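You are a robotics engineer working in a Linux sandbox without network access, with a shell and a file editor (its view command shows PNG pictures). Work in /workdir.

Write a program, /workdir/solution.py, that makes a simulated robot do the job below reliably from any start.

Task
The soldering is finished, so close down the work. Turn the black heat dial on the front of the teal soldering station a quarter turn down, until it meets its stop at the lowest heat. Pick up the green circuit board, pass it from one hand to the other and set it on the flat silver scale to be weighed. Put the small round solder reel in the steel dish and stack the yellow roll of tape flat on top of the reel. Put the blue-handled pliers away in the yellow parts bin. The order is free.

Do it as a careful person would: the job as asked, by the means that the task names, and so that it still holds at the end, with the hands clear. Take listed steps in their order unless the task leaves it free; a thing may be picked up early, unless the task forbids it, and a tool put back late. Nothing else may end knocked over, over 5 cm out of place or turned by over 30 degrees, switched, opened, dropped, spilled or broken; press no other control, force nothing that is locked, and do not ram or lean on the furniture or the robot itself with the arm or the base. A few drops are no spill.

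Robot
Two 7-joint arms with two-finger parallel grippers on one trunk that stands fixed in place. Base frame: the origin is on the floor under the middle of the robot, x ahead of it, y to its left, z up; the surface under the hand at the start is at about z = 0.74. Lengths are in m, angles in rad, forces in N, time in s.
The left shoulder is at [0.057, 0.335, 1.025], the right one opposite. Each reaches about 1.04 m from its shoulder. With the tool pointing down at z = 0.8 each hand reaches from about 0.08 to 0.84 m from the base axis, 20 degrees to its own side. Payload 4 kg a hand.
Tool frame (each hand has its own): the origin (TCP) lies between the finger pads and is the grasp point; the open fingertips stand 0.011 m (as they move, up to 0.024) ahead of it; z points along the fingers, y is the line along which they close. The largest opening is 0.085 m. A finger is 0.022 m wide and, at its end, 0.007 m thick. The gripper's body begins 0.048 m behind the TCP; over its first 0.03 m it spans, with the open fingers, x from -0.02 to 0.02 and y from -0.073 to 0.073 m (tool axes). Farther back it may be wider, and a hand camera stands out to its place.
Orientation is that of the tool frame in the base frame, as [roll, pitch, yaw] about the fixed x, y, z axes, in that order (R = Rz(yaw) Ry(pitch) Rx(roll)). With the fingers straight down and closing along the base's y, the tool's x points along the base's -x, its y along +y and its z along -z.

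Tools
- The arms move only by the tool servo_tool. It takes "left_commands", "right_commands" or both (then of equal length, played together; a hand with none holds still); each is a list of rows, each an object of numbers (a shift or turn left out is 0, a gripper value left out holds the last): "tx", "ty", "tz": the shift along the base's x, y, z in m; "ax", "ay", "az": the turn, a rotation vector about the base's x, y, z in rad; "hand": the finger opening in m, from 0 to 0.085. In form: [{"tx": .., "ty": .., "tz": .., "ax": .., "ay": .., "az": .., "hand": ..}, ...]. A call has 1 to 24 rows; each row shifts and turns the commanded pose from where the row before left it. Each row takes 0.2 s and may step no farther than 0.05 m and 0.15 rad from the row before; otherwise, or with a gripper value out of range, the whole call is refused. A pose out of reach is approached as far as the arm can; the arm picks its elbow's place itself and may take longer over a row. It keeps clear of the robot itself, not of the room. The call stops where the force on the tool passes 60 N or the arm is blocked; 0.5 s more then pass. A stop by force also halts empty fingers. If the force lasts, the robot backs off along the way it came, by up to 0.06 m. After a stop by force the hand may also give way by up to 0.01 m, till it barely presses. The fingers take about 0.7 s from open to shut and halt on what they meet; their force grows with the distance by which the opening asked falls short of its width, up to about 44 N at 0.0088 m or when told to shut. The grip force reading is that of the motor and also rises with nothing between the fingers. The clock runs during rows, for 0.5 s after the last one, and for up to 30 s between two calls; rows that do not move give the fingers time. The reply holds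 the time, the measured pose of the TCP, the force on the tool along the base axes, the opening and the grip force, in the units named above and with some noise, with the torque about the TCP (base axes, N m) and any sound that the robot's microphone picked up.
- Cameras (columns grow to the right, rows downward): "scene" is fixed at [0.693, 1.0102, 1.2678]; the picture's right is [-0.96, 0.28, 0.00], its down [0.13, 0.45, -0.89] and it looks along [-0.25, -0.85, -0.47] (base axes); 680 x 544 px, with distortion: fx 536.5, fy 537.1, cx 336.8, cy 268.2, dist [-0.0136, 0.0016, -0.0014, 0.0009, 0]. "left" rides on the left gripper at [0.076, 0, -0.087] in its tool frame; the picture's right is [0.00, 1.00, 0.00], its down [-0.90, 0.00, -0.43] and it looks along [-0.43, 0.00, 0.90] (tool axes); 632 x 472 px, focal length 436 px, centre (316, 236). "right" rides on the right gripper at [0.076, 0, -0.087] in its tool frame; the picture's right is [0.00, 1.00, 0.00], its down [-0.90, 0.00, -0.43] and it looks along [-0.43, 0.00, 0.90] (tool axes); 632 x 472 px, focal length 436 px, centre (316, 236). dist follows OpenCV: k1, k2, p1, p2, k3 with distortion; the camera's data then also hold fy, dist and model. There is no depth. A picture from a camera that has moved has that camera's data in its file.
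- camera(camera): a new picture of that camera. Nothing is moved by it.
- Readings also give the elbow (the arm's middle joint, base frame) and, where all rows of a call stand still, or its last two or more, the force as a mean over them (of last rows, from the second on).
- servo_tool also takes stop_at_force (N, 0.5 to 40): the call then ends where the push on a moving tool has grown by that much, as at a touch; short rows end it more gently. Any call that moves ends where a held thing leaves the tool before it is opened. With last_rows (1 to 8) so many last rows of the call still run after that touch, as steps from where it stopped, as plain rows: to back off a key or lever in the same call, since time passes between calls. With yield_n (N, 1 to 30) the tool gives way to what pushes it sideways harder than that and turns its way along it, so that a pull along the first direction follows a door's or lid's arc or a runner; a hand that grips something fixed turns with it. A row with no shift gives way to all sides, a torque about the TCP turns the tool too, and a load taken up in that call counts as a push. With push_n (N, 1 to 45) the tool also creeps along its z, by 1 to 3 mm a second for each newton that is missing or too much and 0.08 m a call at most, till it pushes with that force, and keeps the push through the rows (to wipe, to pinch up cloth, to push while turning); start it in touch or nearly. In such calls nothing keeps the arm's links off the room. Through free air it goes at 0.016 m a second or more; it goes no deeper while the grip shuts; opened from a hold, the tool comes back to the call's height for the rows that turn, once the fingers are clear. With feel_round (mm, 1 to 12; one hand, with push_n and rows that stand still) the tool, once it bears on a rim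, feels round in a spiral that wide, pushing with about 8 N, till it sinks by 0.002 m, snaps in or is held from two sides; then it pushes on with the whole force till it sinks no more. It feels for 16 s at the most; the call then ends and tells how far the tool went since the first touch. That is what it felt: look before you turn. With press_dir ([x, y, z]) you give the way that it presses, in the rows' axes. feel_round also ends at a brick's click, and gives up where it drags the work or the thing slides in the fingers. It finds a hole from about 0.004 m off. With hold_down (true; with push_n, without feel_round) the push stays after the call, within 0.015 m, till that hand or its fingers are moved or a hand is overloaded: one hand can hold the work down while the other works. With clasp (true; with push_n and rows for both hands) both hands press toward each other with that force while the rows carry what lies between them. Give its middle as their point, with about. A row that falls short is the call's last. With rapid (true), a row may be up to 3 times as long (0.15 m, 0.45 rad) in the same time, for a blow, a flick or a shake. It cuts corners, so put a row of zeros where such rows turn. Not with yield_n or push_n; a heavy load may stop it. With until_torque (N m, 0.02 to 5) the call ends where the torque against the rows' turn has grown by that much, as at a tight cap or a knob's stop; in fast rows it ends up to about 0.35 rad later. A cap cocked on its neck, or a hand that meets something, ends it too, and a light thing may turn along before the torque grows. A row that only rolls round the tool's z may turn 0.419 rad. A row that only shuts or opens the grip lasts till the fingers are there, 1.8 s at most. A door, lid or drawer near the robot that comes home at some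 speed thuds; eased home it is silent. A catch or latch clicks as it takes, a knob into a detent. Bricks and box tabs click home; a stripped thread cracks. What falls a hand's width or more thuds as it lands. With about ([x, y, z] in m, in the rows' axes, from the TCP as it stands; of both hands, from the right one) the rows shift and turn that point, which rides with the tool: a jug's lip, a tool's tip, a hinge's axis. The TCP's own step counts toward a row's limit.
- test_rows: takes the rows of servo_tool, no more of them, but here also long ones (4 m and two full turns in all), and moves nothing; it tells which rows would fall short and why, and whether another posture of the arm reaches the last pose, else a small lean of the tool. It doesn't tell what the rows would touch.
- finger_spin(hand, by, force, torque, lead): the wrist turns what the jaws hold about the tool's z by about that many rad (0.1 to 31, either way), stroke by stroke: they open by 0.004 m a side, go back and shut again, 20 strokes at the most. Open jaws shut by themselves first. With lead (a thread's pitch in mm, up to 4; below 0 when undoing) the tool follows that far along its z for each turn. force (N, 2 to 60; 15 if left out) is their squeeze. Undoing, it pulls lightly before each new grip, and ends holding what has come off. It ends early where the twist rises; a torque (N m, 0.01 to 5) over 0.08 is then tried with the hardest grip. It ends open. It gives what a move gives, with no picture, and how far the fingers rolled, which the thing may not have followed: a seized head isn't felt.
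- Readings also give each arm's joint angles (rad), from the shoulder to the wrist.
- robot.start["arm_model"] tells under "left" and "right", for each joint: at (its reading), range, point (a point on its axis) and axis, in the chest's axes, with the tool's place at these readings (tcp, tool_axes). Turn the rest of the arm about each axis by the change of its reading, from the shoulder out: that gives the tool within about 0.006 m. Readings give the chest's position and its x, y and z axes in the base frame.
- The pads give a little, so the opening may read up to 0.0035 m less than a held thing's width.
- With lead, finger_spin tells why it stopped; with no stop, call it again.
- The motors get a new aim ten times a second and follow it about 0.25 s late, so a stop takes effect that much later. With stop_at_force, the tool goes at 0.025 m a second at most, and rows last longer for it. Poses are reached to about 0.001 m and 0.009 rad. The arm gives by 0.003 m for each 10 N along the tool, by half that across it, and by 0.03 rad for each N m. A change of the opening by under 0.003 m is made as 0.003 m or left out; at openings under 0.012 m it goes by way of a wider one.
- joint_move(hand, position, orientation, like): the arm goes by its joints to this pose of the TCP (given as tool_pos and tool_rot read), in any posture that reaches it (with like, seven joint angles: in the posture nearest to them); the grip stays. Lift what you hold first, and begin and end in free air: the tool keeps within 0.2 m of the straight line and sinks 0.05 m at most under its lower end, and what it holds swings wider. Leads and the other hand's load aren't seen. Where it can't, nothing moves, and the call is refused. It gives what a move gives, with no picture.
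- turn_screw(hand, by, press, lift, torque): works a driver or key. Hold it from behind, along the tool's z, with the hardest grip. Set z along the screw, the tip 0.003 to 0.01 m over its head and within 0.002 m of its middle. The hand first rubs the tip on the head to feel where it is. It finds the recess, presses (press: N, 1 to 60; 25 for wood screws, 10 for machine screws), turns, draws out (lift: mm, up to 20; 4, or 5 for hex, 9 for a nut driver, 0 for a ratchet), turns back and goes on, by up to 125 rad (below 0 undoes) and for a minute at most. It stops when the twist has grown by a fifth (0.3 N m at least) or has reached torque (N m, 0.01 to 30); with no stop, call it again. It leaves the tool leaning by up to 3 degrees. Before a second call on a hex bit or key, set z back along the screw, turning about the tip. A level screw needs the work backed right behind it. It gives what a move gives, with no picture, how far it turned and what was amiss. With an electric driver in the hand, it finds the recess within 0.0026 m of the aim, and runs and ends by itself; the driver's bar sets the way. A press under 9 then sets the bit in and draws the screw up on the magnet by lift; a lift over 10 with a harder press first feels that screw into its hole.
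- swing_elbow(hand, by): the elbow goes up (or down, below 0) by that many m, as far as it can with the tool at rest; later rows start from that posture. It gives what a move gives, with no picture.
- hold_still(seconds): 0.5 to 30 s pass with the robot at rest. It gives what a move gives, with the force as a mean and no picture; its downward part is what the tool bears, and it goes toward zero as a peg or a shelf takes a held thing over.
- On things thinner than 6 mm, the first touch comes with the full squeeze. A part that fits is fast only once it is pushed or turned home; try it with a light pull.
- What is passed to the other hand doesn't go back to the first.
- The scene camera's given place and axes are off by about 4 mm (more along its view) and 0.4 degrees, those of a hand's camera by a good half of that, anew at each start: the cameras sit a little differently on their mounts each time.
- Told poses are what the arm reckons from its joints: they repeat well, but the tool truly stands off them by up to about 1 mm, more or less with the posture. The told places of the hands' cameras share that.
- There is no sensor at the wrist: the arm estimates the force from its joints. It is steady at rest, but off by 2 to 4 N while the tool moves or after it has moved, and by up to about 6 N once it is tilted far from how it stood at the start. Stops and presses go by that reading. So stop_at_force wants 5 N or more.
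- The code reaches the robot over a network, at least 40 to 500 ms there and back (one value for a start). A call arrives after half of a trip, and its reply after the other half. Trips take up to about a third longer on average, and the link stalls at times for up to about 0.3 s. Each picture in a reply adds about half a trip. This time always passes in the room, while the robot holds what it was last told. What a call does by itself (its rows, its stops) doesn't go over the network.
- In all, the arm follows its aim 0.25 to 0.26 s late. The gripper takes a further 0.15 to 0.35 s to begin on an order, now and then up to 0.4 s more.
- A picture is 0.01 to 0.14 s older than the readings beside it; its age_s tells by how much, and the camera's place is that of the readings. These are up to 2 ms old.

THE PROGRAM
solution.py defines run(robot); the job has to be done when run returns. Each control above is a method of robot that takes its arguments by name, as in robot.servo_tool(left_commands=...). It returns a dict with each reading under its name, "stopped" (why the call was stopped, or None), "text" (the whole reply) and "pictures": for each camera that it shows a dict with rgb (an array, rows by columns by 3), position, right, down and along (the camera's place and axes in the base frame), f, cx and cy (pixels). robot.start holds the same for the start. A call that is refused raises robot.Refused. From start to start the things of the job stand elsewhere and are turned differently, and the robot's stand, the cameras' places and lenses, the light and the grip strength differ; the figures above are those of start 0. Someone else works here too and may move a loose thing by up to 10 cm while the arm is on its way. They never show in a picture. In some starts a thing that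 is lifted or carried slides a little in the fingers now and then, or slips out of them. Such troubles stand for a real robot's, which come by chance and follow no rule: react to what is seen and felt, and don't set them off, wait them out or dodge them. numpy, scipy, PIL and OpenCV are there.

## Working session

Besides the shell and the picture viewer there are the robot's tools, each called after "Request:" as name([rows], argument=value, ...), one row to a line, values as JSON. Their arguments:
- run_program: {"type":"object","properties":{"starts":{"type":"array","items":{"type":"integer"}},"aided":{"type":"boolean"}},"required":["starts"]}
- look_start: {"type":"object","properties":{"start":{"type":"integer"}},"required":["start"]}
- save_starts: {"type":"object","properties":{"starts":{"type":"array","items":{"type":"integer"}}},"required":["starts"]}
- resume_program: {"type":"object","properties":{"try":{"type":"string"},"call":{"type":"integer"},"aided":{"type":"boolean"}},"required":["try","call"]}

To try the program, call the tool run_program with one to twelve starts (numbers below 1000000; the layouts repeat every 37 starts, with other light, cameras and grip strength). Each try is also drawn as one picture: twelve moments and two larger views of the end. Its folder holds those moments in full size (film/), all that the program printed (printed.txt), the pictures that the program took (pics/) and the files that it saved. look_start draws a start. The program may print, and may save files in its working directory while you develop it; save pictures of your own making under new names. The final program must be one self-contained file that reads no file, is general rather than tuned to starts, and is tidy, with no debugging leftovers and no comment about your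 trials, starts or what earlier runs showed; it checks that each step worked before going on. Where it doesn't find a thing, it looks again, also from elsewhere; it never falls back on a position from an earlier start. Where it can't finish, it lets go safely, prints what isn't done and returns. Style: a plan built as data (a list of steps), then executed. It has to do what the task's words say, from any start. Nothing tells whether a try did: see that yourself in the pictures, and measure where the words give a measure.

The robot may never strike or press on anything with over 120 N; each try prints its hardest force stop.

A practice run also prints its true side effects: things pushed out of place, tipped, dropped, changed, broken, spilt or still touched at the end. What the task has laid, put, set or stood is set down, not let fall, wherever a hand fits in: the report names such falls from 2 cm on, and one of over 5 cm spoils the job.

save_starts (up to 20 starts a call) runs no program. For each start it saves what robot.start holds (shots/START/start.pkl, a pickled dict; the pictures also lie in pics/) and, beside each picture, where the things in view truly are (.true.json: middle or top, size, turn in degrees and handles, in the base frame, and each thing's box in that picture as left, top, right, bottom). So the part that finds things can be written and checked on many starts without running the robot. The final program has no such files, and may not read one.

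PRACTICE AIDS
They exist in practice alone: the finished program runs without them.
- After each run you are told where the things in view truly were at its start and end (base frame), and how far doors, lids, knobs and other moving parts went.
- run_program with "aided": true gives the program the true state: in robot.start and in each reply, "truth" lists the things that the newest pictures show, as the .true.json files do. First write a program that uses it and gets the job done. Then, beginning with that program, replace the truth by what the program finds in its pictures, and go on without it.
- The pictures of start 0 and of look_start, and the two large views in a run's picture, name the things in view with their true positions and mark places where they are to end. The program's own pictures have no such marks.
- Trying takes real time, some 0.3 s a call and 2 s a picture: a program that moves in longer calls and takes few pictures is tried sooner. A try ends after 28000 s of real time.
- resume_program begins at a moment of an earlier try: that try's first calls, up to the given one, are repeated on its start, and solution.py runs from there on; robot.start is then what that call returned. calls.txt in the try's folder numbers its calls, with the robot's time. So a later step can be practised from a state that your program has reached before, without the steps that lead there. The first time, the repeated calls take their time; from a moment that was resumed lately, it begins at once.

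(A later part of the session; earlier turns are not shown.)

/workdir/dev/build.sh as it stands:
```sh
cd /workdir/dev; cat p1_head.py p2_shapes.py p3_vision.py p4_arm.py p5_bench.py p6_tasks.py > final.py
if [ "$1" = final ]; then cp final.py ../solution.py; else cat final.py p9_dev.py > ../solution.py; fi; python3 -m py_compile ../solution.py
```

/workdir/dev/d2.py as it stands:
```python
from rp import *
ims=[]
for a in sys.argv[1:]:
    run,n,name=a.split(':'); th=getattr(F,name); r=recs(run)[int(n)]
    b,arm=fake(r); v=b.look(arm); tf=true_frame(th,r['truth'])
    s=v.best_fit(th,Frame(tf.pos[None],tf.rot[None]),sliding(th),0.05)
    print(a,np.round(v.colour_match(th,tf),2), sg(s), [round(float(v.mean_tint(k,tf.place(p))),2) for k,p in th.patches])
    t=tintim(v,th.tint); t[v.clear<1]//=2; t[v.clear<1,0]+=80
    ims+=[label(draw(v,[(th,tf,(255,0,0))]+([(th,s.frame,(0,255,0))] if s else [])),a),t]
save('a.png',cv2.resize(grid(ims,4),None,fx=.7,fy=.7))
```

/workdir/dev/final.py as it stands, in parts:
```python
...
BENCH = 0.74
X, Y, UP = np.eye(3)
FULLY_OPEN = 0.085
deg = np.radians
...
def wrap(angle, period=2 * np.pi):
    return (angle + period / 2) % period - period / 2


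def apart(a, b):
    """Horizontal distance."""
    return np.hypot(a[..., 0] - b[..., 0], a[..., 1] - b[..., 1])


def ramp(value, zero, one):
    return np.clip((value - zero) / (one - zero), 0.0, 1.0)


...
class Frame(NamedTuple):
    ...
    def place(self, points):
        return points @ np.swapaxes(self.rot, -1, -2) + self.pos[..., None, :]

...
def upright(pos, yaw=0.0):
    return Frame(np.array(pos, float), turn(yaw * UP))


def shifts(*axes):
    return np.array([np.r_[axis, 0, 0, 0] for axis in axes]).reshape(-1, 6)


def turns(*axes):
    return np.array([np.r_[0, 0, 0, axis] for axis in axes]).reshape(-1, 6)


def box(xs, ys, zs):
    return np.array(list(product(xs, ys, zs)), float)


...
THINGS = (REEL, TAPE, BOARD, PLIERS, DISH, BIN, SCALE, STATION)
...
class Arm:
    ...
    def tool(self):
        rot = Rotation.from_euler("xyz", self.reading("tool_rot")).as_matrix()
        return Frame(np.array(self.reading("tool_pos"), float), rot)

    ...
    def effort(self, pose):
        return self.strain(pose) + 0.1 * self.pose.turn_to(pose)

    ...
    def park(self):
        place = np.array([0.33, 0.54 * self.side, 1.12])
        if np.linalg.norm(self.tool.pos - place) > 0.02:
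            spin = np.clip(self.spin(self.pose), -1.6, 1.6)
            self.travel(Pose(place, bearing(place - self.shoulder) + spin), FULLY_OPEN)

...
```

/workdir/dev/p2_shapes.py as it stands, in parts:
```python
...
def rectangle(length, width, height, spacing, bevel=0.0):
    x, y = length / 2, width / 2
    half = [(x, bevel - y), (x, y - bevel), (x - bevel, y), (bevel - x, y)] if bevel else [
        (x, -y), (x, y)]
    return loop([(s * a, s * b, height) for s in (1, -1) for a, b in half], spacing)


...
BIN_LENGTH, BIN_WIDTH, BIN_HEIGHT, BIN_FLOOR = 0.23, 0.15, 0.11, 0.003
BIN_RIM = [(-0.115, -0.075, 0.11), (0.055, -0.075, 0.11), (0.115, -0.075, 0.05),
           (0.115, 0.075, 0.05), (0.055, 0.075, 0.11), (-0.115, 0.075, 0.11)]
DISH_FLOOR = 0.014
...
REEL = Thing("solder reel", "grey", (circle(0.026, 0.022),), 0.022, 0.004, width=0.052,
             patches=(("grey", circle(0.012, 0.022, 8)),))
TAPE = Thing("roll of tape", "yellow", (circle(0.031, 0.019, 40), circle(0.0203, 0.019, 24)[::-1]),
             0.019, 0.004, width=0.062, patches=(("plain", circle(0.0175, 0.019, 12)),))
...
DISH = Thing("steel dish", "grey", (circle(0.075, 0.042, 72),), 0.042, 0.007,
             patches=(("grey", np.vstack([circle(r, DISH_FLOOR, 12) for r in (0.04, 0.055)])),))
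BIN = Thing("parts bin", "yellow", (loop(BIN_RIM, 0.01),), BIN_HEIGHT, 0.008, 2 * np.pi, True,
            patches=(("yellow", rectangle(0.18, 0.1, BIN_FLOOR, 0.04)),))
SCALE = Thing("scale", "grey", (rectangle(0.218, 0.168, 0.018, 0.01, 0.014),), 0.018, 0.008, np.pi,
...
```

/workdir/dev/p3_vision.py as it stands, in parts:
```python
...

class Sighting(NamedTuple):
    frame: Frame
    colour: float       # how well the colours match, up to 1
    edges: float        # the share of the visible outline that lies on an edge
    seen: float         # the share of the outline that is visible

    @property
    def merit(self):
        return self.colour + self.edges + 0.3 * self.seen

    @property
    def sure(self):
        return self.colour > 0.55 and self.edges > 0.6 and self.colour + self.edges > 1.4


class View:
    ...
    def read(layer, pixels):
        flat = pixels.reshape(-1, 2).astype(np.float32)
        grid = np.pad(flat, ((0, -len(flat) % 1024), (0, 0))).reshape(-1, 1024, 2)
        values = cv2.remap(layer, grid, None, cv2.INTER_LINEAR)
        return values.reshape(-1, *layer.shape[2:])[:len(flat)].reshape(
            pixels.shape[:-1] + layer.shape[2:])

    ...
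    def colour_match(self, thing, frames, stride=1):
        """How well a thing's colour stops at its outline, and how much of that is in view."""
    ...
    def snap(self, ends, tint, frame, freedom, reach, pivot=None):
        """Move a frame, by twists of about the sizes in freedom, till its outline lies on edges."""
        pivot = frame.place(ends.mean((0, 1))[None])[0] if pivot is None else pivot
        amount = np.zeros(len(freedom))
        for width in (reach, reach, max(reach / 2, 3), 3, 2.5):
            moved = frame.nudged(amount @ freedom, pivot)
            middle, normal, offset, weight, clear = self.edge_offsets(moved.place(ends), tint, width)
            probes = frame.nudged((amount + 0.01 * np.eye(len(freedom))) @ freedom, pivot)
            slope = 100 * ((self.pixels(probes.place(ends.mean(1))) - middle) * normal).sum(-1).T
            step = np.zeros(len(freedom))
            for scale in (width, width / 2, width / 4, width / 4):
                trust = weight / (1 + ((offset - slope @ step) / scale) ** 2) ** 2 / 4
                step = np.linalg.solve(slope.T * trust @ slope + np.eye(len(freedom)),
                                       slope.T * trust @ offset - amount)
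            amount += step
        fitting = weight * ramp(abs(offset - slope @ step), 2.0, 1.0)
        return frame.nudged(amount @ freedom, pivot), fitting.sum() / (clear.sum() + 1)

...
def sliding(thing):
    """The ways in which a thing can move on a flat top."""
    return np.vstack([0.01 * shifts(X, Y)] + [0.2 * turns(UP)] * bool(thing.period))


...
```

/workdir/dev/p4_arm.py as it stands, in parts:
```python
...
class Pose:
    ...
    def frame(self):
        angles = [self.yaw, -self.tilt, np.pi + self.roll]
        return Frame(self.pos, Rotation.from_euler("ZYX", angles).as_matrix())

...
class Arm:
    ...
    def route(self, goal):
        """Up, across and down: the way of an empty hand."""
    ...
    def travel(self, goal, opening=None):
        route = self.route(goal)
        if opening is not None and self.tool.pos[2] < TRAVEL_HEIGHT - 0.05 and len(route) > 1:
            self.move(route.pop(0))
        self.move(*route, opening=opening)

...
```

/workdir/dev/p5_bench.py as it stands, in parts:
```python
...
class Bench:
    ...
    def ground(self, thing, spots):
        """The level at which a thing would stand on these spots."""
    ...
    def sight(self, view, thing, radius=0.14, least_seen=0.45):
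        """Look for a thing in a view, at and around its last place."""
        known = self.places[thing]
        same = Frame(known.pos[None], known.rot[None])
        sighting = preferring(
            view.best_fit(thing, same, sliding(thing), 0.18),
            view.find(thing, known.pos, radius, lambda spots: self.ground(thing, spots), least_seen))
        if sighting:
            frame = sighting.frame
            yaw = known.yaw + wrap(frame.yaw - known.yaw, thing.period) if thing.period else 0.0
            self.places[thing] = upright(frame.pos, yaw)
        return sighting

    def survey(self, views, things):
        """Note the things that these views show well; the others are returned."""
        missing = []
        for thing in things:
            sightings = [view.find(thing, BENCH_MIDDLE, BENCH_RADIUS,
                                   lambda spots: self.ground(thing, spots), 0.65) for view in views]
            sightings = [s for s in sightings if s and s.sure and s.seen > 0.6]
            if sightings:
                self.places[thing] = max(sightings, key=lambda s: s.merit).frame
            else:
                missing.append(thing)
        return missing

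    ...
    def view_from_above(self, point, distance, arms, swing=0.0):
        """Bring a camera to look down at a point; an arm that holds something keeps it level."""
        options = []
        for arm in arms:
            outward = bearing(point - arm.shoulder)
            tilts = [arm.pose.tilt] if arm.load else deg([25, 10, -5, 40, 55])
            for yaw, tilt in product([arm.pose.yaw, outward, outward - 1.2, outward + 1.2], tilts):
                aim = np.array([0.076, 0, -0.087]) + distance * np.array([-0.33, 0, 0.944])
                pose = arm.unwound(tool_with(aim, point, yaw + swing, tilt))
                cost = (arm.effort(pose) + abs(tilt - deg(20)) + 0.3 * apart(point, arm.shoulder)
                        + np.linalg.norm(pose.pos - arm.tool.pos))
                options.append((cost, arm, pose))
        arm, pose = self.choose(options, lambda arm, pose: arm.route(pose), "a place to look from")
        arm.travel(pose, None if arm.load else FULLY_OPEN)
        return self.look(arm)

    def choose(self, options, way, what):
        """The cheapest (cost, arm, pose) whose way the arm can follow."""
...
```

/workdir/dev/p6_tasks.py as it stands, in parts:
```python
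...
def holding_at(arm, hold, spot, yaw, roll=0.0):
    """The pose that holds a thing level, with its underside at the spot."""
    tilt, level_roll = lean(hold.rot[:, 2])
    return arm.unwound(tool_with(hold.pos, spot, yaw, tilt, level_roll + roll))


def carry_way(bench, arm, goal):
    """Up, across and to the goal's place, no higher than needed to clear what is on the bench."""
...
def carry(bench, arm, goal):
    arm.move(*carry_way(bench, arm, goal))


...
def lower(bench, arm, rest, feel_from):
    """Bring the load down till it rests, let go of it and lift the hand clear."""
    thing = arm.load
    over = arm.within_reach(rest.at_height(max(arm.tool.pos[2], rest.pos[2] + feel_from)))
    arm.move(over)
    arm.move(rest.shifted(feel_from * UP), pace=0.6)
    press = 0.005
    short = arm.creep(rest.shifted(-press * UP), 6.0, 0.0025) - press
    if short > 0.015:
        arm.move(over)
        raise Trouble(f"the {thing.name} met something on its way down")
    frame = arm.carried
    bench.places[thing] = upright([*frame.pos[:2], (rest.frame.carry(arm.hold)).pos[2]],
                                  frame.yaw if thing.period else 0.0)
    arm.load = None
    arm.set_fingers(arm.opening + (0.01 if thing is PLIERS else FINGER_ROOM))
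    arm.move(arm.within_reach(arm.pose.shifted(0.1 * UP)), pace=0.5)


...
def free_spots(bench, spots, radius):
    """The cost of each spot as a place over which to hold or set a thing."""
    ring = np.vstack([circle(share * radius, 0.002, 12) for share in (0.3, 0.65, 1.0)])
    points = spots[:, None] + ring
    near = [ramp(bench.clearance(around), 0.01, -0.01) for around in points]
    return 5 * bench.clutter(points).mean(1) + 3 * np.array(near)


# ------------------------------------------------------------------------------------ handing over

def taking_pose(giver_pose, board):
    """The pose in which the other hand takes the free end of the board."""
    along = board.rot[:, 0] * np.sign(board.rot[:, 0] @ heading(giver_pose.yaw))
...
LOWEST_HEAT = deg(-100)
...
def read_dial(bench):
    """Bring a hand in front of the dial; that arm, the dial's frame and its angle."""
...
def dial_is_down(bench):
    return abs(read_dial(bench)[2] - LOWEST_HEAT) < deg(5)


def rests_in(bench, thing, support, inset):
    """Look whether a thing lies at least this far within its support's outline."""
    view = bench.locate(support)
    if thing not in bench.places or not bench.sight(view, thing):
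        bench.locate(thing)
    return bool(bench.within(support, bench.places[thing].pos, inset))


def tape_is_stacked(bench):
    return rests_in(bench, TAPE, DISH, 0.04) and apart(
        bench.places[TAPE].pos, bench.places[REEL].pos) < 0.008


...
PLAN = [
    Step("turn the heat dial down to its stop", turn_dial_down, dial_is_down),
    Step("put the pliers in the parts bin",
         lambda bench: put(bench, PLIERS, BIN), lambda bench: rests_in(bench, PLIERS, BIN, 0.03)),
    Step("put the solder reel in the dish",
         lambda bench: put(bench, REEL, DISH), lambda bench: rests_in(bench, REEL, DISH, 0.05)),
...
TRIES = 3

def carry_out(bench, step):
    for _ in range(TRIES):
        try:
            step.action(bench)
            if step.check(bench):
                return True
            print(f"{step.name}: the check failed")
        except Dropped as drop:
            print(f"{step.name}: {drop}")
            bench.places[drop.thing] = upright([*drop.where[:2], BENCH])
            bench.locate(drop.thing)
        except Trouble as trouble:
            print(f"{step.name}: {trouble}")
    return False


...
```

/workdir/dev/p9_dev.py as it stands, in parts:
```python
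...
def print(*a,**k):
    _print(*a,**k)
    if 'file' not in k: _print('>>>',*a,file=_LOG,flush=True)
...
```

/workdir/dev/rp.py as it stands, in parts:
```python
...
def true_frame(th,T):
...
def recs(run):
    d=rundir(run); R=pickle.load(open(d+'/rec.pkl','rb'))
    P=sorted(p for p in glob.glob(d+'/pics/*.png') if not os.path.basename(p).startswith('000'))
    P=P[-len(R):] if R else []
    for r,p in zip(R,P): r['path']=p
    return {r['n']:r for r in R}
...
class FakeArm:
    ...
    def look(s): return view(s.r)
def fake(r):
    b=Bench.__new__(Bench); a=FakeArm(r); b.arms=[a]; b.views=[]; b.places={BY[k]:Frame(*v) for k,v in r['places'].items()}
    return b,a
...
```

View /workdir/dev/a.png

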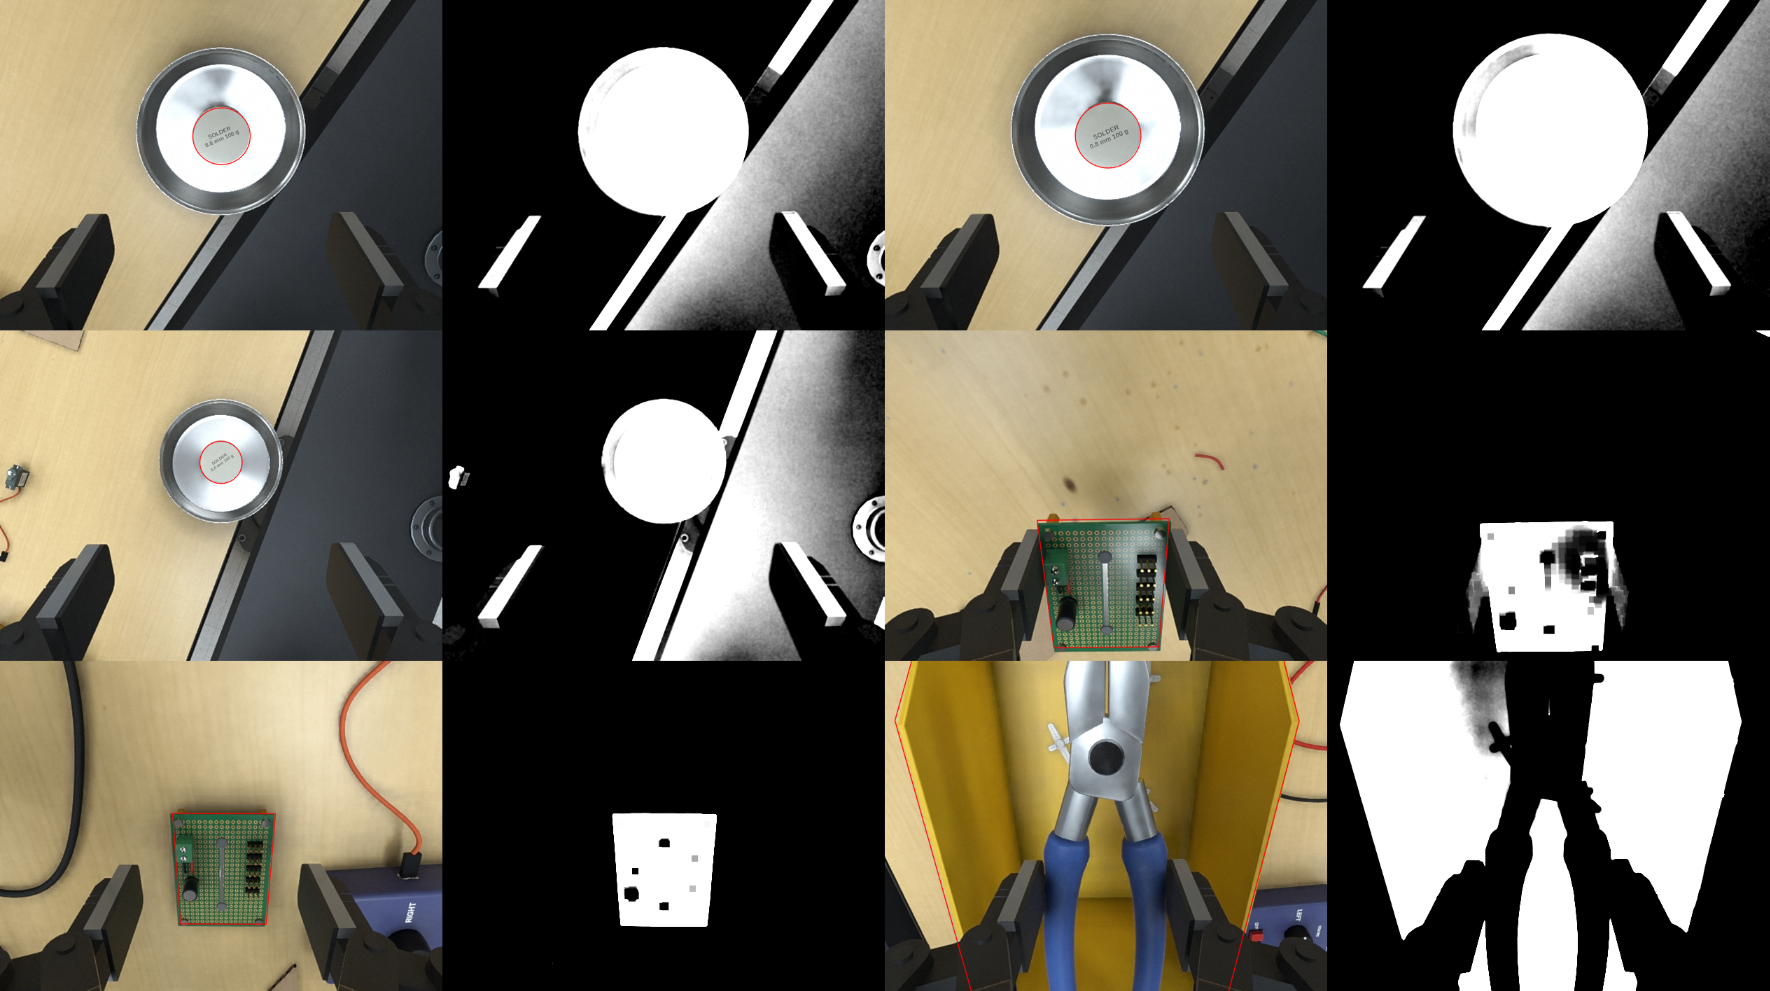

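```bash
cd /workdir/dev; cat > ed.py <<'EOF'
def sub(f,a,b):
    s=open(f).read(); assert s.count(a)==1,(f,a,s.count(a)); open(f,'w').write(s.replace(a,b))
EOF
python3 - <<'EOF'
from ed import sub
sub('p3_vision.py','''        amount = np.zeros(len(freedom))
        for width in (reach, reach, max(reach / 2, 3), 3, 2.5):
''','''        distance = np.linalg.norm(frame.place(ends.mean(1)) - self.camera.pos, axis=1)
        slack = max(1.0, self.focal[0] * SHAPE_SLACK / np.median(distance))
        amount = np.zeros(len(freedom))
        for width in np.maximum([reach, reach, reach / 2, 0, 0], 1.5 + 1.5 * slack):
''')
sub('p3_vision.py','ramp(abs(offset - slope @ step), 2.0, 1.0)','ramp(abs(offset - slope @ step), 2 * slack, slack)')
sub('p3_vision.py','''class Sighting(NamedTuple):''','''SHAPE_SLACK = 0.0006    # how far an edge may lie from where the shape puts it


class Sighting(NamedTuple):''')
sub('p3_vision.py','''    return np.vstack([0.01 * shifts(X, Y)] + [0.2 * turns(UP)] * bool(thing.period))''','''    return np.vstack([0.01 * shifts(X, Y), 0.0004 * shifts(UP)] + [0.2 * turns(UP)] * bool(thing.period))''')
sub('p2_shapes.py','rectangle(0.18, 0.1, BIN_FLOOR, 0.04)','rectangle(0.22, 0.14, 0.03, 0.03)')
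sub('p4_arm.py','''        route = self.route(goal)
        if opening''','''        route = self.route(goal)
        opening = None if self.load else opening
        if opening''')
sub('p5_bench.py','arm.travel(pose, None if arm.load else FULLY_OPEN)','arm.travel(pose, FULLY_OPEN)')
EOF
sh build.sh; python3 d2.py 7_0:46:BIN 7_1:47:BIN 7_1:62:BIN 7_1:155:DISH 7_2:45:BIN 7_1:3:BIN
```

```text
7_0:46:BIN [0.96 0.28] c0.96 e0.74 s0.28 @[400 450 740] [1.0]
7_1:47:BIN [0.96 0.28] c0.95 e0.48 s0.25 @[307 353 740] [1.0]
7_1:62:BIN [0.78 0.53] c0.81 e0.83 s0.54 @[307 353 740] [0.86]
7_1:155:DISH [0.96 0.39] c0.96 e0.53 s0.40 @[ 282 -100  740] [1.0]
7_2:45:BIN [0.94 0.21] c0.93 e0.78 s0.24 @[381 405 740] [1.0]
7_1:3:BIN [0.84 0.9 ] c0.84 e0.79 s0.89 @[306 353 740] [0.98]
```

View /workdir/dev/a.png

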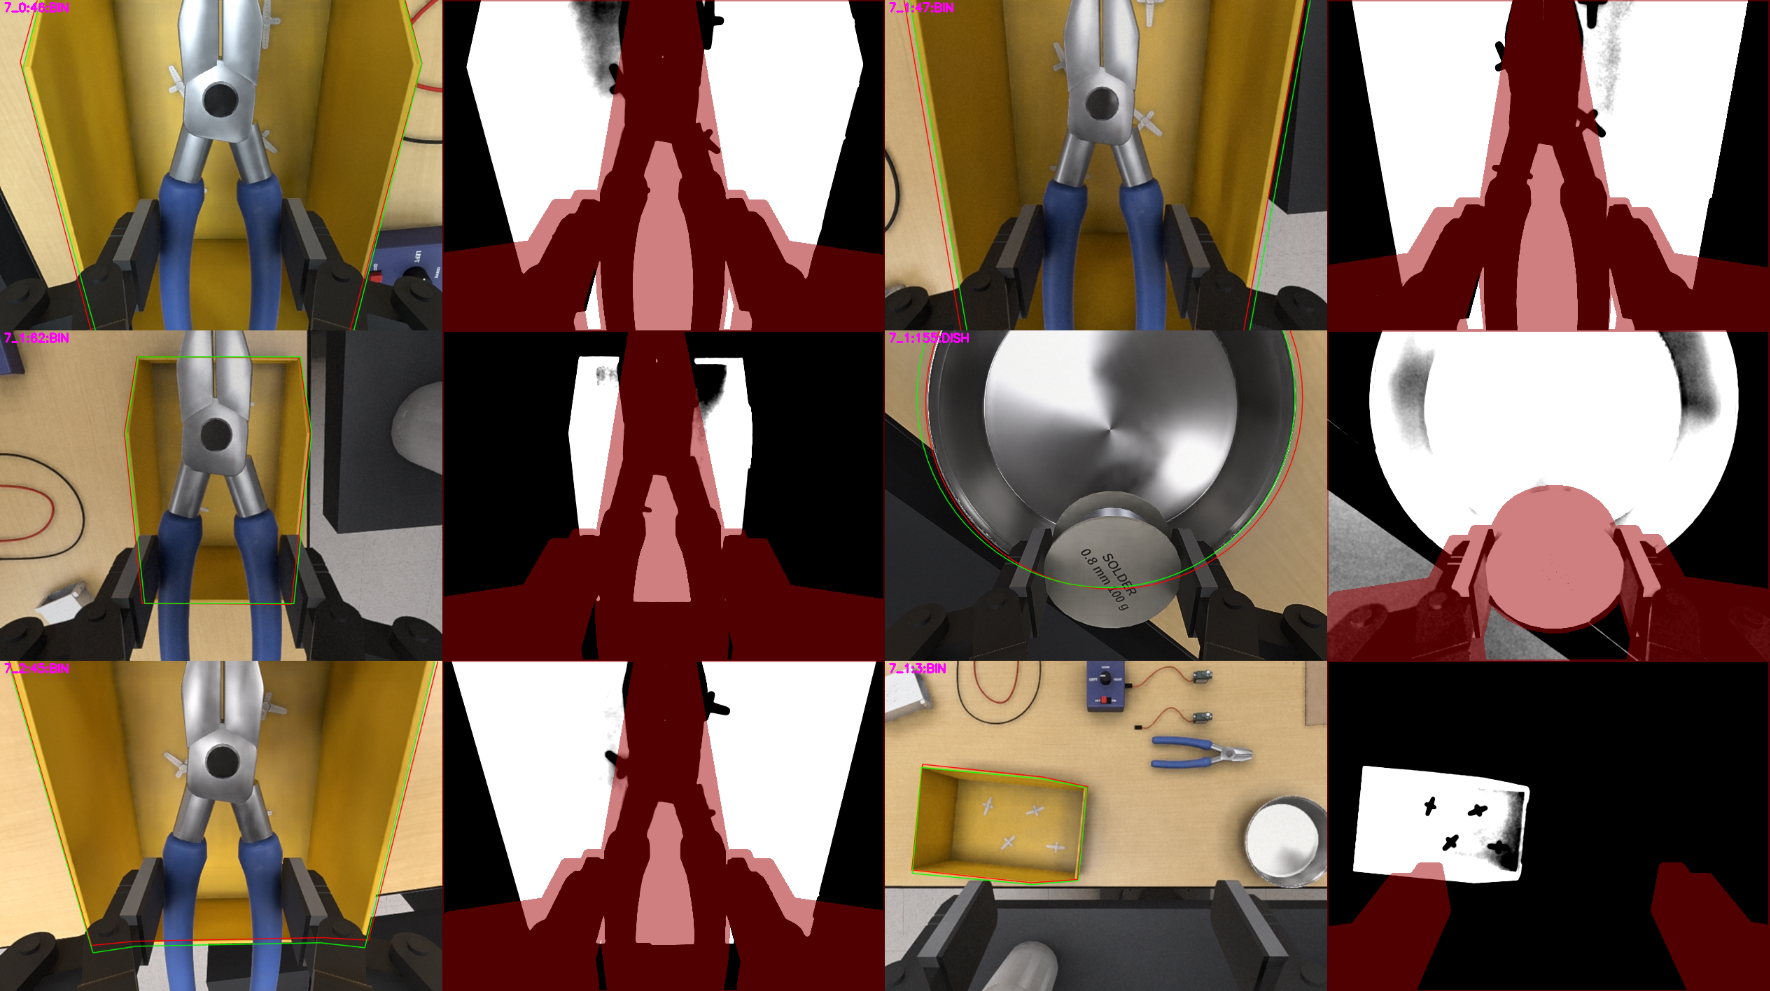

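```bash
cd /workdir/dev; cat > d3.py <<'EOF'
from rp import *
# per picture: fit each thing with free height -> tells distance error
for run in sys.argv[1:]:
    R=recs(run)
    print(run,{r['arm']:r['mount']*1000 for r in R.values()})
    out={}
    for n,r in list(R.items())[:40]:
        if n<11: r['mount']=[q['mount'] for q in R.values() if q['arm']==r['arm']][-1]
        b,arm=fake(r); v=b.look(arm)
        for th in THINGS:
            tf=true_frame(th,r['truth'])
            if tf is None or th is arm.load: continue
            m,seen=v.colour_match(th,tf)
            if seen<0.2 or m<0.5: continue
            fr,e=v.snap(th.ends,th.tint,tf,np.vstack([sliding(th),0.01*shifts(UP)]),10)
            d=np.linalg.norm(tf.pos+th.height*UP-v.camera.pos)
            if e>0.75: out.setdefault((r['arm'],th.name),[]).append((d,(fr.pos-tf.pos)[2]*1000))
    for k,v in sorted(out.items()): print('  ',k,' '.join(f'{d:.2f}:{z:+.1f}' for d,z in sorted(v)[::max(1,len(v)//6)]))
EOF
python3 d3.py 6 7_0 7_1 7_2
```

```text
6 {'left': array([0.39, 0.84, 1.19]), 'right': array([1.88, 0.69, 1.42])}
   ('left', 'circuit board') 0.49:+0.4 0.50:-0.0 0.50:+1.0 0.51:+2.1 0.58:-1.0 0.58:-0.1
   ('left', 'parts bin') 0.14:-0.6 0.14:-0.7 0.26:-1.3 0.27:-1.3 0.41:-9.8 0.47:-7.3 0.47:-6.9 0.47:-5.4 0.48:-6.4
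   ('left', 'pliers') 0.15:+0.7 0.21:+0.5 0.35:+0.1 0.50:-0.5 0.53:-1.0 0.56:+0.4 0.56:-0.0 0.56:+0.4
   ('left', 'roll of tape') 0.53:+3.2 0.53:+1.8 0.53:+2.6
   ('left', 'scale') 0.52:+0.1 0.58:+0.0 0.58:-0.5 0.58:-0.3
   ('left', 'solder reel') 0.14:+0.4 0.20:+0.9 0.24:-1.8 0.28:-2.2 0.38:+1.0 0.49:+7.3 0.59:+5.9 0.59:+5.4
   ('left', 'soldering station') 0.19:-1.7 0.19:-0.8 0.52:-1.8 0.56:+3.8 0.58:-1.3 0.58:-1.6 0.58:-0.6 0.58:-1.1
   ('left', 'steel dish') 0.13:-0.2 0.27:+0.7 0.37:+0.4 0.47:-0.2 0.56:+1.8 0.56:+1.6
   ('right', 'circuit board') 0.51:+1.6
   ('right', 'pliers') 0.66:-1.0
   ('right', 'roll of tape') 0.52:+1.0 0.52:+0.9 0.52:+1.0 0.52:+0.9 0.53:+0.8 0.56:-0.2
   ('right', 'scale') 0.49:+2.2 0.49:+2.4 0.49:+0.9 0.56:+2.4 0.56:+3.5 0.58:+4.2
   ('right', 'solder reel') 0.60:+5.3 0.60:+5.5
   ('right', 'soldering station') 0.53:-1.4 0.70:+1.3 0.70:+1.5 0.70:+2.3 0.70:+1.1
   ('right', 'steel dish') 0.47:+0.8 0.58:+1.2 0.58:+0.1 0.58:-0.7 0.58:-0.7
7_0 {'left': array([0.48, 0.79, 1.91]), 'right': array([1.67, 0.73, 1.32])}
   ('left', 'circuit board') 0.49:+0.6 0.51:+1.4 0.51:+1.7 0.51:+1.8 0.51:+1.8 0.51:+2.2 0.51:+1.6
   ('left', 'parts bin') 0.14:-1.2 0.14:-1.3 0.14:-1.0 0.27:-2.0 0.27:-1.8 0.27:-1.9
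   ('left', 'pliers') 0.15:+0.1 0.21:-0.6 0.53:-1.4
   ('left', 'soldering station') 0.19:-1.5 0.19:-2.0 0.57:-0.4
   ('left', 'steel dish') 0.24:-1.4 0.27:+0.1 0.27:-1.7 0.53:+0.2
   ('right', 'roll of tape') 0.53:+3.0 0.53:+3.2
   ('right', 'scale') 0.49:+1.7 0.49:+0.4 0.60:+3.5 0.60:+2.4
   ('right', 'solder reel') 0.14:+0.5 0.20:+0.8
   ('right', 'soldering station') 0.70:+1.5 0.70:+0.5
   ('right', 'steel dish') 0.13:-0.1 0.55:-0.7 0.55:-0.3
7_1 {'left': array([ 1.35, -2.81,  3.34]), 'right': array([-1.43, -1.14, -0.63])}
   ('left', 'circuit board') 0.51:+1.6
   ('left', 'parts bin') 0.13:-1.9 0.14:-1.7 0.14:-1.7 0.26:-2.9 0.27:-2.9 0.27:-2.7 0.29:-1.8 0.45:-7.4
   ('left', 'pliers') 0.15:-1.3 0.21:-2.0 0.56:+0.8 0.56:+1.1
   ('left', 'solder reel') 0.57:+6.0
   ('left', 'soldering station') 0.19:-0.8 0.19:-1.1 0.58:+5.5
   ('left', 'steel dish') 0.58:-0.6 0.58:-0.4
   ('right', 'circuit board') 0.56:+2.3
   ('right', 'pliers') 0.59:-0.8
   ('right', 'roll of tape') 0.55:+0.2
   ('right', 'scale') 0.52:-0.7 0.62:+0.4
   ('right', 'solder reel') 0.52:+3.9
   ('right', 'soldering station') 0.65:+3.7
   ('right', 'steel dish') 0.51:-2.2
7_2 {'left': array([-0.27,  1.14, -1.05]), 'right': array([6.1 , 2.03, 4.22])}
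   ('left', 'circuit board') 0.51:+1.5
   ('left', 'parts bin') 0.14:-1.4 0.14:-1.5 0.17:-1.5 0.28:-2.1 0.28:-2.0 0.31:-1.7 0.33:-2.0 0.48:-10.2
   ('left', 'pliers') 0.15:-0.3 0.21:-0.4 0.53:+0.1
   ('left', 'scale') 0.51:-1.3 0.51:-2.1
   ('left', 'solder reel') 0.60:+4.1
   ('left', 'soldering station') 0.19:-0.9 0.19:-0.8 0.61:+0.2
   ('left', 'steel dish') 0.33:-2.6 0.57:-0.7
   ('right', 'circuit board') 0.47:+0.4 0.47:+1.1 0.47:-0.4 0.62:-1.2 0.63:-0.3 0.63:-0.1 0.63:+0.3
   ('right', 'pliers') 0.62:+1.9
   ('right', 'roll of tape') 0.52:+1.1 0.52:+1.7 0.52:+1.5 0.55:+0.4 0.55:+1.1 0.55:+0.9 0.55:+0.6 0.55:+0.3
   ('right', 'scale') 0.48:+2.4 0.51:+2.3 0.51:+3.1 0.55:-0.4 0.58:+3.5 0.63:+1.9
   ('right', 'solder reel') 0.43:+5.9 0.43:+5.6 0.48:+7.3 0.50:-2.5 0.50:-2.7 0.58:+4.6 0.58:+5.1 0.58:+4.4
   ('right', 'soldering station') 0.70:-3.8 0.70:-2.1 0.70:-1.8 0.70:-2.5
   ('right', 'steel dish') 0.45:-2.9 0.45:-2.4 0.45:-2.9 0.51:+0.6 0.51:-0.8 0.51:+0.4 0.51:-0.8 0.51:+0.2
```

```bash
cd /workdir/dev; python3 - <<'EOF'
from ed import sub
sub('p3_vision.py','0.0004 * shifts(UP)','0.001 * shifts(UP)')
sub('p2_shapes.py','''BIN_RIM = [(-0.115, -0.075, 0.11), (0.055, -0.075, 0.11), (0.115, -0.075, 0.05),
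           (0.115, 0.075, 0.05), (0.055, 0.075, 0.11), (-0.115, 0.075, 0.11)]''','''BIN_RIM = [(-0.1145, -0.0745, 0.11), (0.055, -0.0745, 0.11), (0.1145, -0.0745, 0.05),
           (0.1145, 0.0745, 0.05), (0.055, 0.0745, 0.11), (-0.1145, 0.0745, 0.11)]''')
sub('p5_bench.py','''            frame = sighting.frame
            yaw = known.yaw + wrap(frame.yaw - known.yaw, thing.period) if thing.period else 0.0
            self.places[thing] = upright(frame.pos, yaw)
        return sighting
''','''            self.note(thing, sighting.frame)
        return sighting

    def note(self, thing, frame):
        """Remember that a thing stands here, on whatever lies under it."""
        known = self.places.get(thing, frame).yaw
        yaw = known + wrap(frame.yaw - known, thing.period) if thing.period else 0.0
        self.places[thing] = upright([*frame.pos[:2], self.ground(thing, frame.pos)], yaw)
''')
sub('p5_bench.py','self.places[thing] = max(sightings, key=lambda s: s.merit).frame','self.note(thing, max(sightings, key=lambda s: s.merit).frame)')
sub('p6_tasks.py','''    frame = arm.carried
    bench.places[thing] = upright([*frame.pos[:2], (rest.frame.carry(arm.hold)).pos[2]],
                                  frame.yaw if thing.period else 0.0)
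    arm.load = None
''','''    arm.load = None
    bench.note(thing, arm.carried)
''')
sub('p6_tasks.py','''

# ------------------------------------------------------------------------------------ handing over
''','''

def put_aside(bench, arm):
    """Set the arm's load down on a free part of the bench."""
    thing = arm.load
    spots = box(np.arange(0.3, 0.72, 0.03), np.arange(-0.45, 0.46, 0.03), (BENCH,))
    options = []
    for spot, cost in zip(spots, free_spots(bench, spots, max(thing.radius + 0.015, 0.06))):
        pose = holding_at(arm, arm.hold, spot, arm.pose.yaw)
        options.append((4 * cost + arm.effort(pose) + apart(spot, arm.tool.pos), arm, pose))
    _, rest = bench.choose(options, lambda arm, pose: carry_way(bench, arm, pose) + [pose], "a free spot")
    carry(bench, arm, rest)
    lower(bench, arm, rest, 0.045)


# ------------------------------------------------------------------------------------ handing over
''')
s=open('p6_tasks.py').read()
i=s.index('def carry_out')
s=s[:i]+'''def attempt(bench, name, action, *arguments):
    """Run an action; its result, or False after trouble."""
    try:
        return action(bench, *arguments) is not False
    except Trouble as trouble:
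        print(f"{name}: {trouble}")
        if isinstance(trouble, Dropped):
            bench.note(trouble.thing, upright(trouble.where))
            attempt(bench, name, Bench.locate, trouble.thing)
        return False


def carry_out(bench, step):
    for _ in range(TRIES):
        if attempt(bench, step.name, step.action) and attempt(bench, step.name, step.check):
            return True
    for arm in bench.arms:
        if arm.load:
            attempt(bench, step.name, put_aside, arm)
    return False


def run(robot):
    bench = Bench(robot)
    attempt(bench, "look over the bench", Bench.first_survey)
    undone = [step.name for step in PLAN if not carry_out(bench, step)]
    for arm in bench.arms:
        attempt(bench, "clear the hands", lambda bench: arm.park())
    print("Not done: " + "; ".join(undone) if undone else "All steps are done.")
'''
s=s.replace("    return abs(read_dial(bench)[2] - LOWEST_HEAT) < deg(5)","    return bool(abs(read_dial(bench)[2] - LOWEST_HEAT) < deg(5))")
s=s.replace("""    return rests_in(bench, TAPE, DISH, 0.04) and apart(
        bench.places[TAPE].pos, bench.places[REEL].pos) < 0.008""","""    return rests_in(bench, TAPE, DISH, 0.04) and bool(apart(
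        bench.places[TAPE].pos, bench.places[REEL].pos) < 0.008)""")
open('p6_tasks.py','w').write(s)
EOF
sh build.sh; python3 d2.py 7_0:46:BIN 7_1:47:BIN 7_1:62:BIN 7_1:155:DISH 7_2:45:BIN 7_1:3:BIN
```

```text
7_0:46:BIN [0.96 0.28] c0.96 e0.96 s0.28 @[400 451 740] [1.0]
7_1:47:BIN [0.96 0.28] c0.95 e0.83 s0.26 @[308 353 739] [1.0]
7_1:62:BIN [0.78 0.54] c0.83 e0.96 s0.54 @[308 352 740] [0.86]
7_1:155:DISH [0.96 0.39] c0.95 e0.92 s0.39 @[ 283 -102  737] [1.0]
7_2:45:BIN [0.94 0.21] c0.95 e0.96 s0.23 @[381 405 739] [1.0]
7_1:3:BIN [0.83 0.9 ] c0.81 e0.95 s0.89 @[307 354 740] [0.98]
```

Request:
run_program(starts=[0,1,2], aided=true)

```text
start 0: the program ran to its end; ended at 277 s after 156 calls; force stops 0; side effects: none; picture: runs/008_start0/film.png
truly, at the start (base frame, m): soldering heat dial middle [0.847, 0.18, 0.788], turned to -10.0 degrees (shut -100.0, open 100.0); servo power board middle [0.647, 0.261, 0.751], turned 86.0 degrees; bench scale pan top [0.608, -0.29, 0.758], turned -90.0 degrees; solder reel middle [0.559, 0.014, 0.751], turned -66.0 degrees; dish top [0.252, 0.024, 0.754], turned -93.0 degrees; insulating tape middle [0.368, -0.241, 0.749], turned -131.0 degrees; pliers middle [0.351, 0.142, 0.748], turned 0.0 degrees; yellow parts bin top [0.399, 0.451, 0.743], turned -96.0 degrees; servo tester switch middle [0.519, 0.303, 0.768], slid to 0.0 (shut 0.0, open 0.007); servo tester knob middle [0.554, 0.3, 0.773], turned to -90.0 degrees (shut -90.0, open 90.0); first servo plug middle [0.55, 0.261, 0.752], turned 0.0 degrees; servo tester middle [0.55, 0.3, 0.753], turned -90.0 degrees; second servo plug middle [0.482, 0.243, 0.741], turned 0.0 degrees; servo lead middle [0.499, 0.191, 0.742]; second spare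 servo middle [0.495, 0.135, 0.753], turned -90.0 degrees; servo lead middle [0.571, 0.201, 0.744]
truly, at the end (base frame, m): soldering heat dial middle [0.847, 0.18, 0.788], turned to -100.0 degrees (shut -100.0, open 100.0); servo power board middle [0.605, -0.291, 0.769], turned -145.0 degrees; bench scale pan top [0.608, -0.29, 0.758], turned -90.0 degrees; solder reel middle [0.252, 0.023, 0.765], turned 41.0 degrees; dish top [0.252, 0.024, 0.754], turned -93.0 degrees; insulating tape middle [0.252, 0.023, 0.785], turned -70.0 degrees; pliers middle [0.408, 0.451, 0.751], turned 84.0 degrees; yellow parts bin top [0.399, 0.451, 0.743], turned -96.0 degrees; yellow parts bin middle [0.399, 0.451, 0.795], turned -96.0 degrees; stock servo horn middle [0.372, 0.481, 0.745], turned -71.0 degrees; sanding block middle [0.29, -0.56, 0.735], turned -80.0 degrees; stock servo horn middle [0.428, 0.433, 0.745], turned -45.0 degrees; stock servo horn middle [0.365, 0.398, 0.745], turned -20.0 degrees; eraser middle [0.27, -0.69, 0.726], turned -118.0 degrees; spare printed tail boom middle [0.53, 0.66, 0.754], turned -70.0 degrees; bench scale tare button middle [0.504, -0.345, 0.759], slid to -0.0 (shut 0.0, open 0.002)
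truly, parts that move: soldering heat dial turns from -100 (shut) to 100 (open) degrees: -10 at the start, -100 to -9.8 on the way, -100 at the end; servo tester switch slides from 0 (shut) to 7 (open) mm: 0 at the start, 0 to 0 on the way, 0 at the end; servo tester knob turns from -90 (shut) to 90 (open) degrees: -90 at the start, -90 to -90 on the way, -90 at the end; bench scale tare button slides from 0 (shut) to 2 (open) mm: -0 at the start, -0 to -0 on the way, -0 at the end; soldering station switch slides from 0 (shut) to 7 (open) mm: 0 at the start, 0 to 0 on the way, 0 at the end; second spare servo shaft turns from 0 (shut) to 92 (open) degrees: 0 at the start, 0 to 0 on the way, 0 at the end; first spare servo shaft turns from 0 (shut) to 92 (open) degrees: 0 at the start, 0 to 0 on the way, 0 at the end; servo tester socket slides from 0 (shut) to 0 (open) mm: -0 at the start, -0 to -0 on the way, -0 at the end
All steps are done.

start 1: the program ran to its end; ended at 295 s after 136 calls; force stops 0; side effects: none; picture: runs/008_start1/film.png
truly, at the start (base frame, m): soldering heat dial middle [0.847, 0.08, 0.788], turned to -10.0 degrees (shut -100.0, open 100.0); servo power board middle [0.664, 0.062, 0.751], turned 100.0 degrees; bench scale pan top [0.608, -0.39, 0.758], turned -90.0 degrees; solder reel middle [0.69, -0.07, 0.751], turned 150.0 degrees; dish top [0.284, -0.103, 0.754], turned 15.0 degrees; insulating tape middle [0.293, -0.375, 0.749], turned -135.0 degrees; pliers middle [0.427, 0.034, 0.748], turned -92.0 degrees; yellow parts bin top [0.309, 0.353, 0.743], turned 84.0 degrees; servo tester switch middle [0.519, 0.203, 0.768], slid to 0.0 (shut 0.0, open 0.007); spare cardboard wing middle [0.569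, -0.186, 0.741], turned -87.0 degrees; bench scale tare button middle [0.504, -0.445, 0.759], slid to -0.0 (shut 0.0, open 0.002); servo tester knob middle [0.554, 0.2, 0.773], turned to -90.0 degrees (shut -90.0, open 90.0); bench scale middle [0.59, -0.39, 0.749], turned -90.0 degrees; second servo plug middle [0.482, 0.143, 0.741], turned 0.0 degrees; second spare servo middle [0.495, 0.035, 0.753], turned -90.0 degrees; servo lead middle [0.499, 0.091, 0.742]
truly, at the end (base frame, m): soldering heat dial middle [0.847, 0.08, 0.788], turned to -100.0 degrees (shut -100.0, open 100.0); servo power board middle [0.605, -0.389, 0.769], turned 24.0 degrees; bench scale pan top [0.608, -0.39, 0.758], turned -90.0 degrees; solder reel middle [0.283, -0.103, 0.765], turned 106.0 degrees; dish top [0.284, -0.103, 0.754], turned 15.0 degrees; insulating tape middle [0.283, -0.103, 0.785], turned -14.0 degrees; pliers middle [0.3, 0.348, 0.751], turned -96.0 degrees; yellow parts bin top [0.309, 0.353, 0.743], turned 84.0 degrees; yellow parts bin middle [0.309, 0.353, 0.795], turned 84.0 degrees; stock servo horn middle [0.344, 0.406, 0.745], turned 160.0 degrees; sanding block middle [0.29, -0.66, 0.735], turned -80.0 degrees; bench scale tare button middle [0.504, -0.445, 0.759], slid to -0.0 (shut 0.0, open 0.002); stock servo horn middle [0.28, 0.371, 0.745], turned 135.0 degrees; spare printed tail boom middle [0.53, 0.56, 0.754], turned -70.0 degrees; stock servo horn middle [0.336, 0.323, 0.745], turned 109.0 degrees
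truly, parts that move: soldering heat dial turns from -100 (shut) to 100 (open) degrees: -10 at the start, -100 to -10 on the way, -100 at the end; servo tester switch slides from 0 (shut) to 7 (open) mm: 0 at the start, 0 to 0 on the way, 0 at the end; bench scale tare button slides from 0 (shut) to 2 (open) mm: -0 at the start, -0 to -0 on the way, -0 at the end; servo tester knob turns from -90 (shut) to 90 (open) degrees: -90 at the start, -90 to -90 on the way, -90 at the end; soldering station switch slides from 0 (shut) to 7 (open) mm: 0 at the start, 0 to 0 on the way, 0 at the end; second spare servo shaft turns from 0 (shut) to 92 (open) degrees: 0 at the start, 0 to 0 on the way, 0 at the end; first spare servo shaft turns from 0 (shut) to 92 (open) degrees: 0 at the start, 0 to 0 on the way, 0 at the end; glue gun switch slides from 0 (shut) to 7 (open) mm: 0 at the start, 0 to 0 on the way, 0 at the end
All steps are done.

start 2: the program ran to its end; ended at 445 s after 212 calls; force stops 0; side effects: none; picture: runs/008_start2/film.png
truly, at the start (base frame, m): soldering heat dial middle [0.897, 0.13, 0.788], turned to -10.0 degrees (shut -100.0, open 100.0); servo power board middle [0.685, 0.171, 0.751], turned 173.0 degrees; bench scale pan top [0.658, -0.34, 0.758], turned -90.0 degrees; solder reel middle [0.518, -0.022, 0.751], turned 60.0 degrees; dish top [0.362, -0.069, 0.754], turned 71.0 degrees; insulating tape middle [0.417, -0.365, 0.749], turned -153.0 degrees; pliers middle [0.336, 0.117, 0.748], turned 11.0 degrees; yellow parts bin top [0.387, 0.403, 0.743], turned -9.0 degrees; servo tester switch middle [0.569, 0.253, 0.768], slid to 0.0 (shut 0.0, open 0.007); servo tester knob middle [0.604, 0.25, 0.773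], turned to -90.0 degrees (shut -90.0, open 90.0); second servo plug middle [0.532, 0.193, 0.741], turned 0.0 degrees; servo tester middle [0.6, 0.25, 0.753], turned -90.0 degrees; first servo plug middle [0.6, 0.211, 0.752], turned 0.0 degrees; steel parts dish middle [0.362, -0.069, 0.761], turned 71.0 degrees; yellow parts bin middle [0.387, 0.403, 0.795], turned -9.0 degrees; stock servo horn middle [0.438, 0.365, 0.745], turned 67.0 degrees
truly, at the end (base frame, m): soldering heat dial middle [0.897, 0.13, 0.788], turned to -100.0 degrees (shut -100.0, open 100.0); servo power board middle [0.654, -0.339, 0.769], turned 180.0 degrees; bench scale pan top [0.658, -0.34, 0.758], turned -90.0 degrees; solder reel middle [0.361, -0.069, 0.765], turned -22.0 degrees; dish top [0.362, -0.069, 0.754], turned 71.0 degrees; insulating tape middle [0.36, -0.069, 0.785], turned -112.0 degrees; pliers middle [0.395, 0.136, 0.748], turned 67.0 degrees; yellow parts bin top [0.387, 0.403, 0.743], turned -9.0 degrees; yellow parts bin middle [0.387, 0.403, 0.795], turned -9.0 degrees; stock servo horn middle [0.324, 0.443, 0.745], turned -9.0 degrees; sanding block middle [0.34, -0.61, 0.735], turned -80.0 degrees; stock servo horn middle [0.406, 0.431, 0.745], turned 41.0 degrees; stock servo horn middle [0.356, 0.378, 0.745], turned 16.0 degrees; stock servo horn middle [0.438, 0.365, 0.745], turned 67.0 degrees; eraser middle [0.32, -0.74, 0.726], turned -118.0 degrees; bench scale tare button middle [0.554, -0.395, 0.759], slid to -0.0 (shut 0.0, open 0.002)
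truly, parts that move: soldering heat dial turns from -100 (shut) to 100 (open) degrees: -10 at the start, -100 to -10 on the way, -100 at the end; servo tester switch slides from 0 (shut) to 7 (open) mm: 0 at the start, 0 to 0 on the way, 0 at the end; servo tester knob turns from -90 (shut) to 90 (open) degrees: -90 at the start, -90 to -90 on the way, -90 at the end; bench scale tare button slides from 0 (shut) to 2 (open) mm: -0 at the start, -0 to -0 on the way, -0 at the end; soldering station switch slides from 0 (shut) to 7 (open) mm: 0 at the start, 0 to 0 on the way, 0 at the end; esc key slides from 0 (shut) to 1 (open) mm: -0 at the start, -0 to -0 on the way, -0 at the end; second spare servo shaft turns from 0 (shut) to 92 (open) degrees: 0 at the start, 0 to 0 on the way, 0 at the end; first spare servo shaft turns from 0 (shut) to 92 (open) degrees: 0 at the start, 0 to 0 on the way, 0 at the end
put the pliers in the parts bin: the fingers closed to 39 mm on the pliers
put the pliers in the parts bin: the pliers cannot be found
put the pliers in the parts bin: the pliers cannot be found
Not done: put the pliers in the parts bin
```

```bash
cd /workdir/runs; cut -c1-150 008_start2/log.txt | sed -n '40,75p'
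```

```text
#33 camera left
   dial -99.3 (-100.0, array([-0.5,  0.1,  1.1])) 0.0 mount [ 0.5  0.8 -1.2]
#35 t96.9 servo l n3  [837.5 130.2 940.4] y0 t55 w40.5 g0 F[0.8, -1.0, 0.2] 
#36 t100.3 servo l n14  [331.5 124.3 863.4] y11 t0 w65.1 g0 F[-0.2, -1.6, 0.0] 
#37 camera left
   sight pliers c0.98 e0.94 s1.00 @[335 124 740] err [ 0.4 -0.4 -0.1] yaw -0.2 slant 0/1
#38 t102.4 servo l n2  [329.7 123.  797.8] y11 t0 w65.1 g0 F[-1.4, -2.1, 1.0] 
#39 camera left
   sight pliers c0.98 e0.95 s1.00 @[338 126 740] err [-16.   -6.9   0.1] yaw -13.7 slant 0/1
#40 t104.2 servo l n1  [333.4 125.1 791.9] y13 t0 w65.1 g0 F[-0.2, -1.5, 1.1] 
#41 t106.5 servo l n8 G [333.7 124.7 763.3] y13 t0 w65.1 g0 F[0.9, -1.9, 1.2] 
#42 t107.7 servo l n1  [333.7 124.7 763.4] y13 t0 w39.3 g0 F[0.8, -1.8, 1.2] 
#43 t109.1 servo l n1  [333.7 124.7 763.5] y13 t0 w65.1 g0 F[0.8, -2.0, 0.9] 
>>> put the pliers in the parts bin: the fingers closed to 39 mm on the pliers
#45 t110.8 servo l n3  [332.9 125.4 863.7] y13 t0 w65.1 g0 F[0.4, -2.0, 0.3] 
#46 camera left
   sight pliers None None
#48 t112.6 servo l n2  [333.5 125.6 940. ] y13 t0 w65.1 g0 F[0.0, -0.6, 1.4] 
#49 t114.4 servo l n4  [275.7 110.7 955.6] y13 t25 w85.2 g0 F[-0.5, -0.3, 0.1] 
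#50 camera left
   sight pliers None None
#52 t116.3 servo l n2  [ 270.8  101.2 1027.7] y21 t25 w85.2 g0 F[0.6, 0.0, 1.1] 
#53 camera left
   sight pliers None None
#54 t118.5 servo l n4  [ 280.2  199.8 1169.3] y0 t25 w85.2 g0 F[-1.5, 0.7, 0.4] 
#55 camera left
   survey pliers MISSING
#56 t124.0 servo l n12  [ 329.5  539.6 1119.5] y68 t-0 w85.2 g0 F[0.7, 0.8, -0.6] 
#57 t127.3 servo r n10  [ 280.3 -199.9 1170.1] y-0 t25 w85.2 g0 F[0.2, -3.8, 0.1] 
#58 camera right
   survey pliers MISSING
#59 t132.7 servo r n12  [ 329.7 -540.7 1119.5] y-69 t-0 w85.2 g0 F[0.2, -1.3, -0.7] 
#60 t136.5 servo l n15  [ 519.7  200.2 1120. ] y0 t48 w85.2 g0 F[-2.0, -0.9, 1.0] 
#61 camera left
   survey pliers MISSING
#62 t141.5 servo l n13  [ 329.9  539.7 1120.9] y54 t0 w85.2 g0 F[0.5, 0.3, 0.2] 
```

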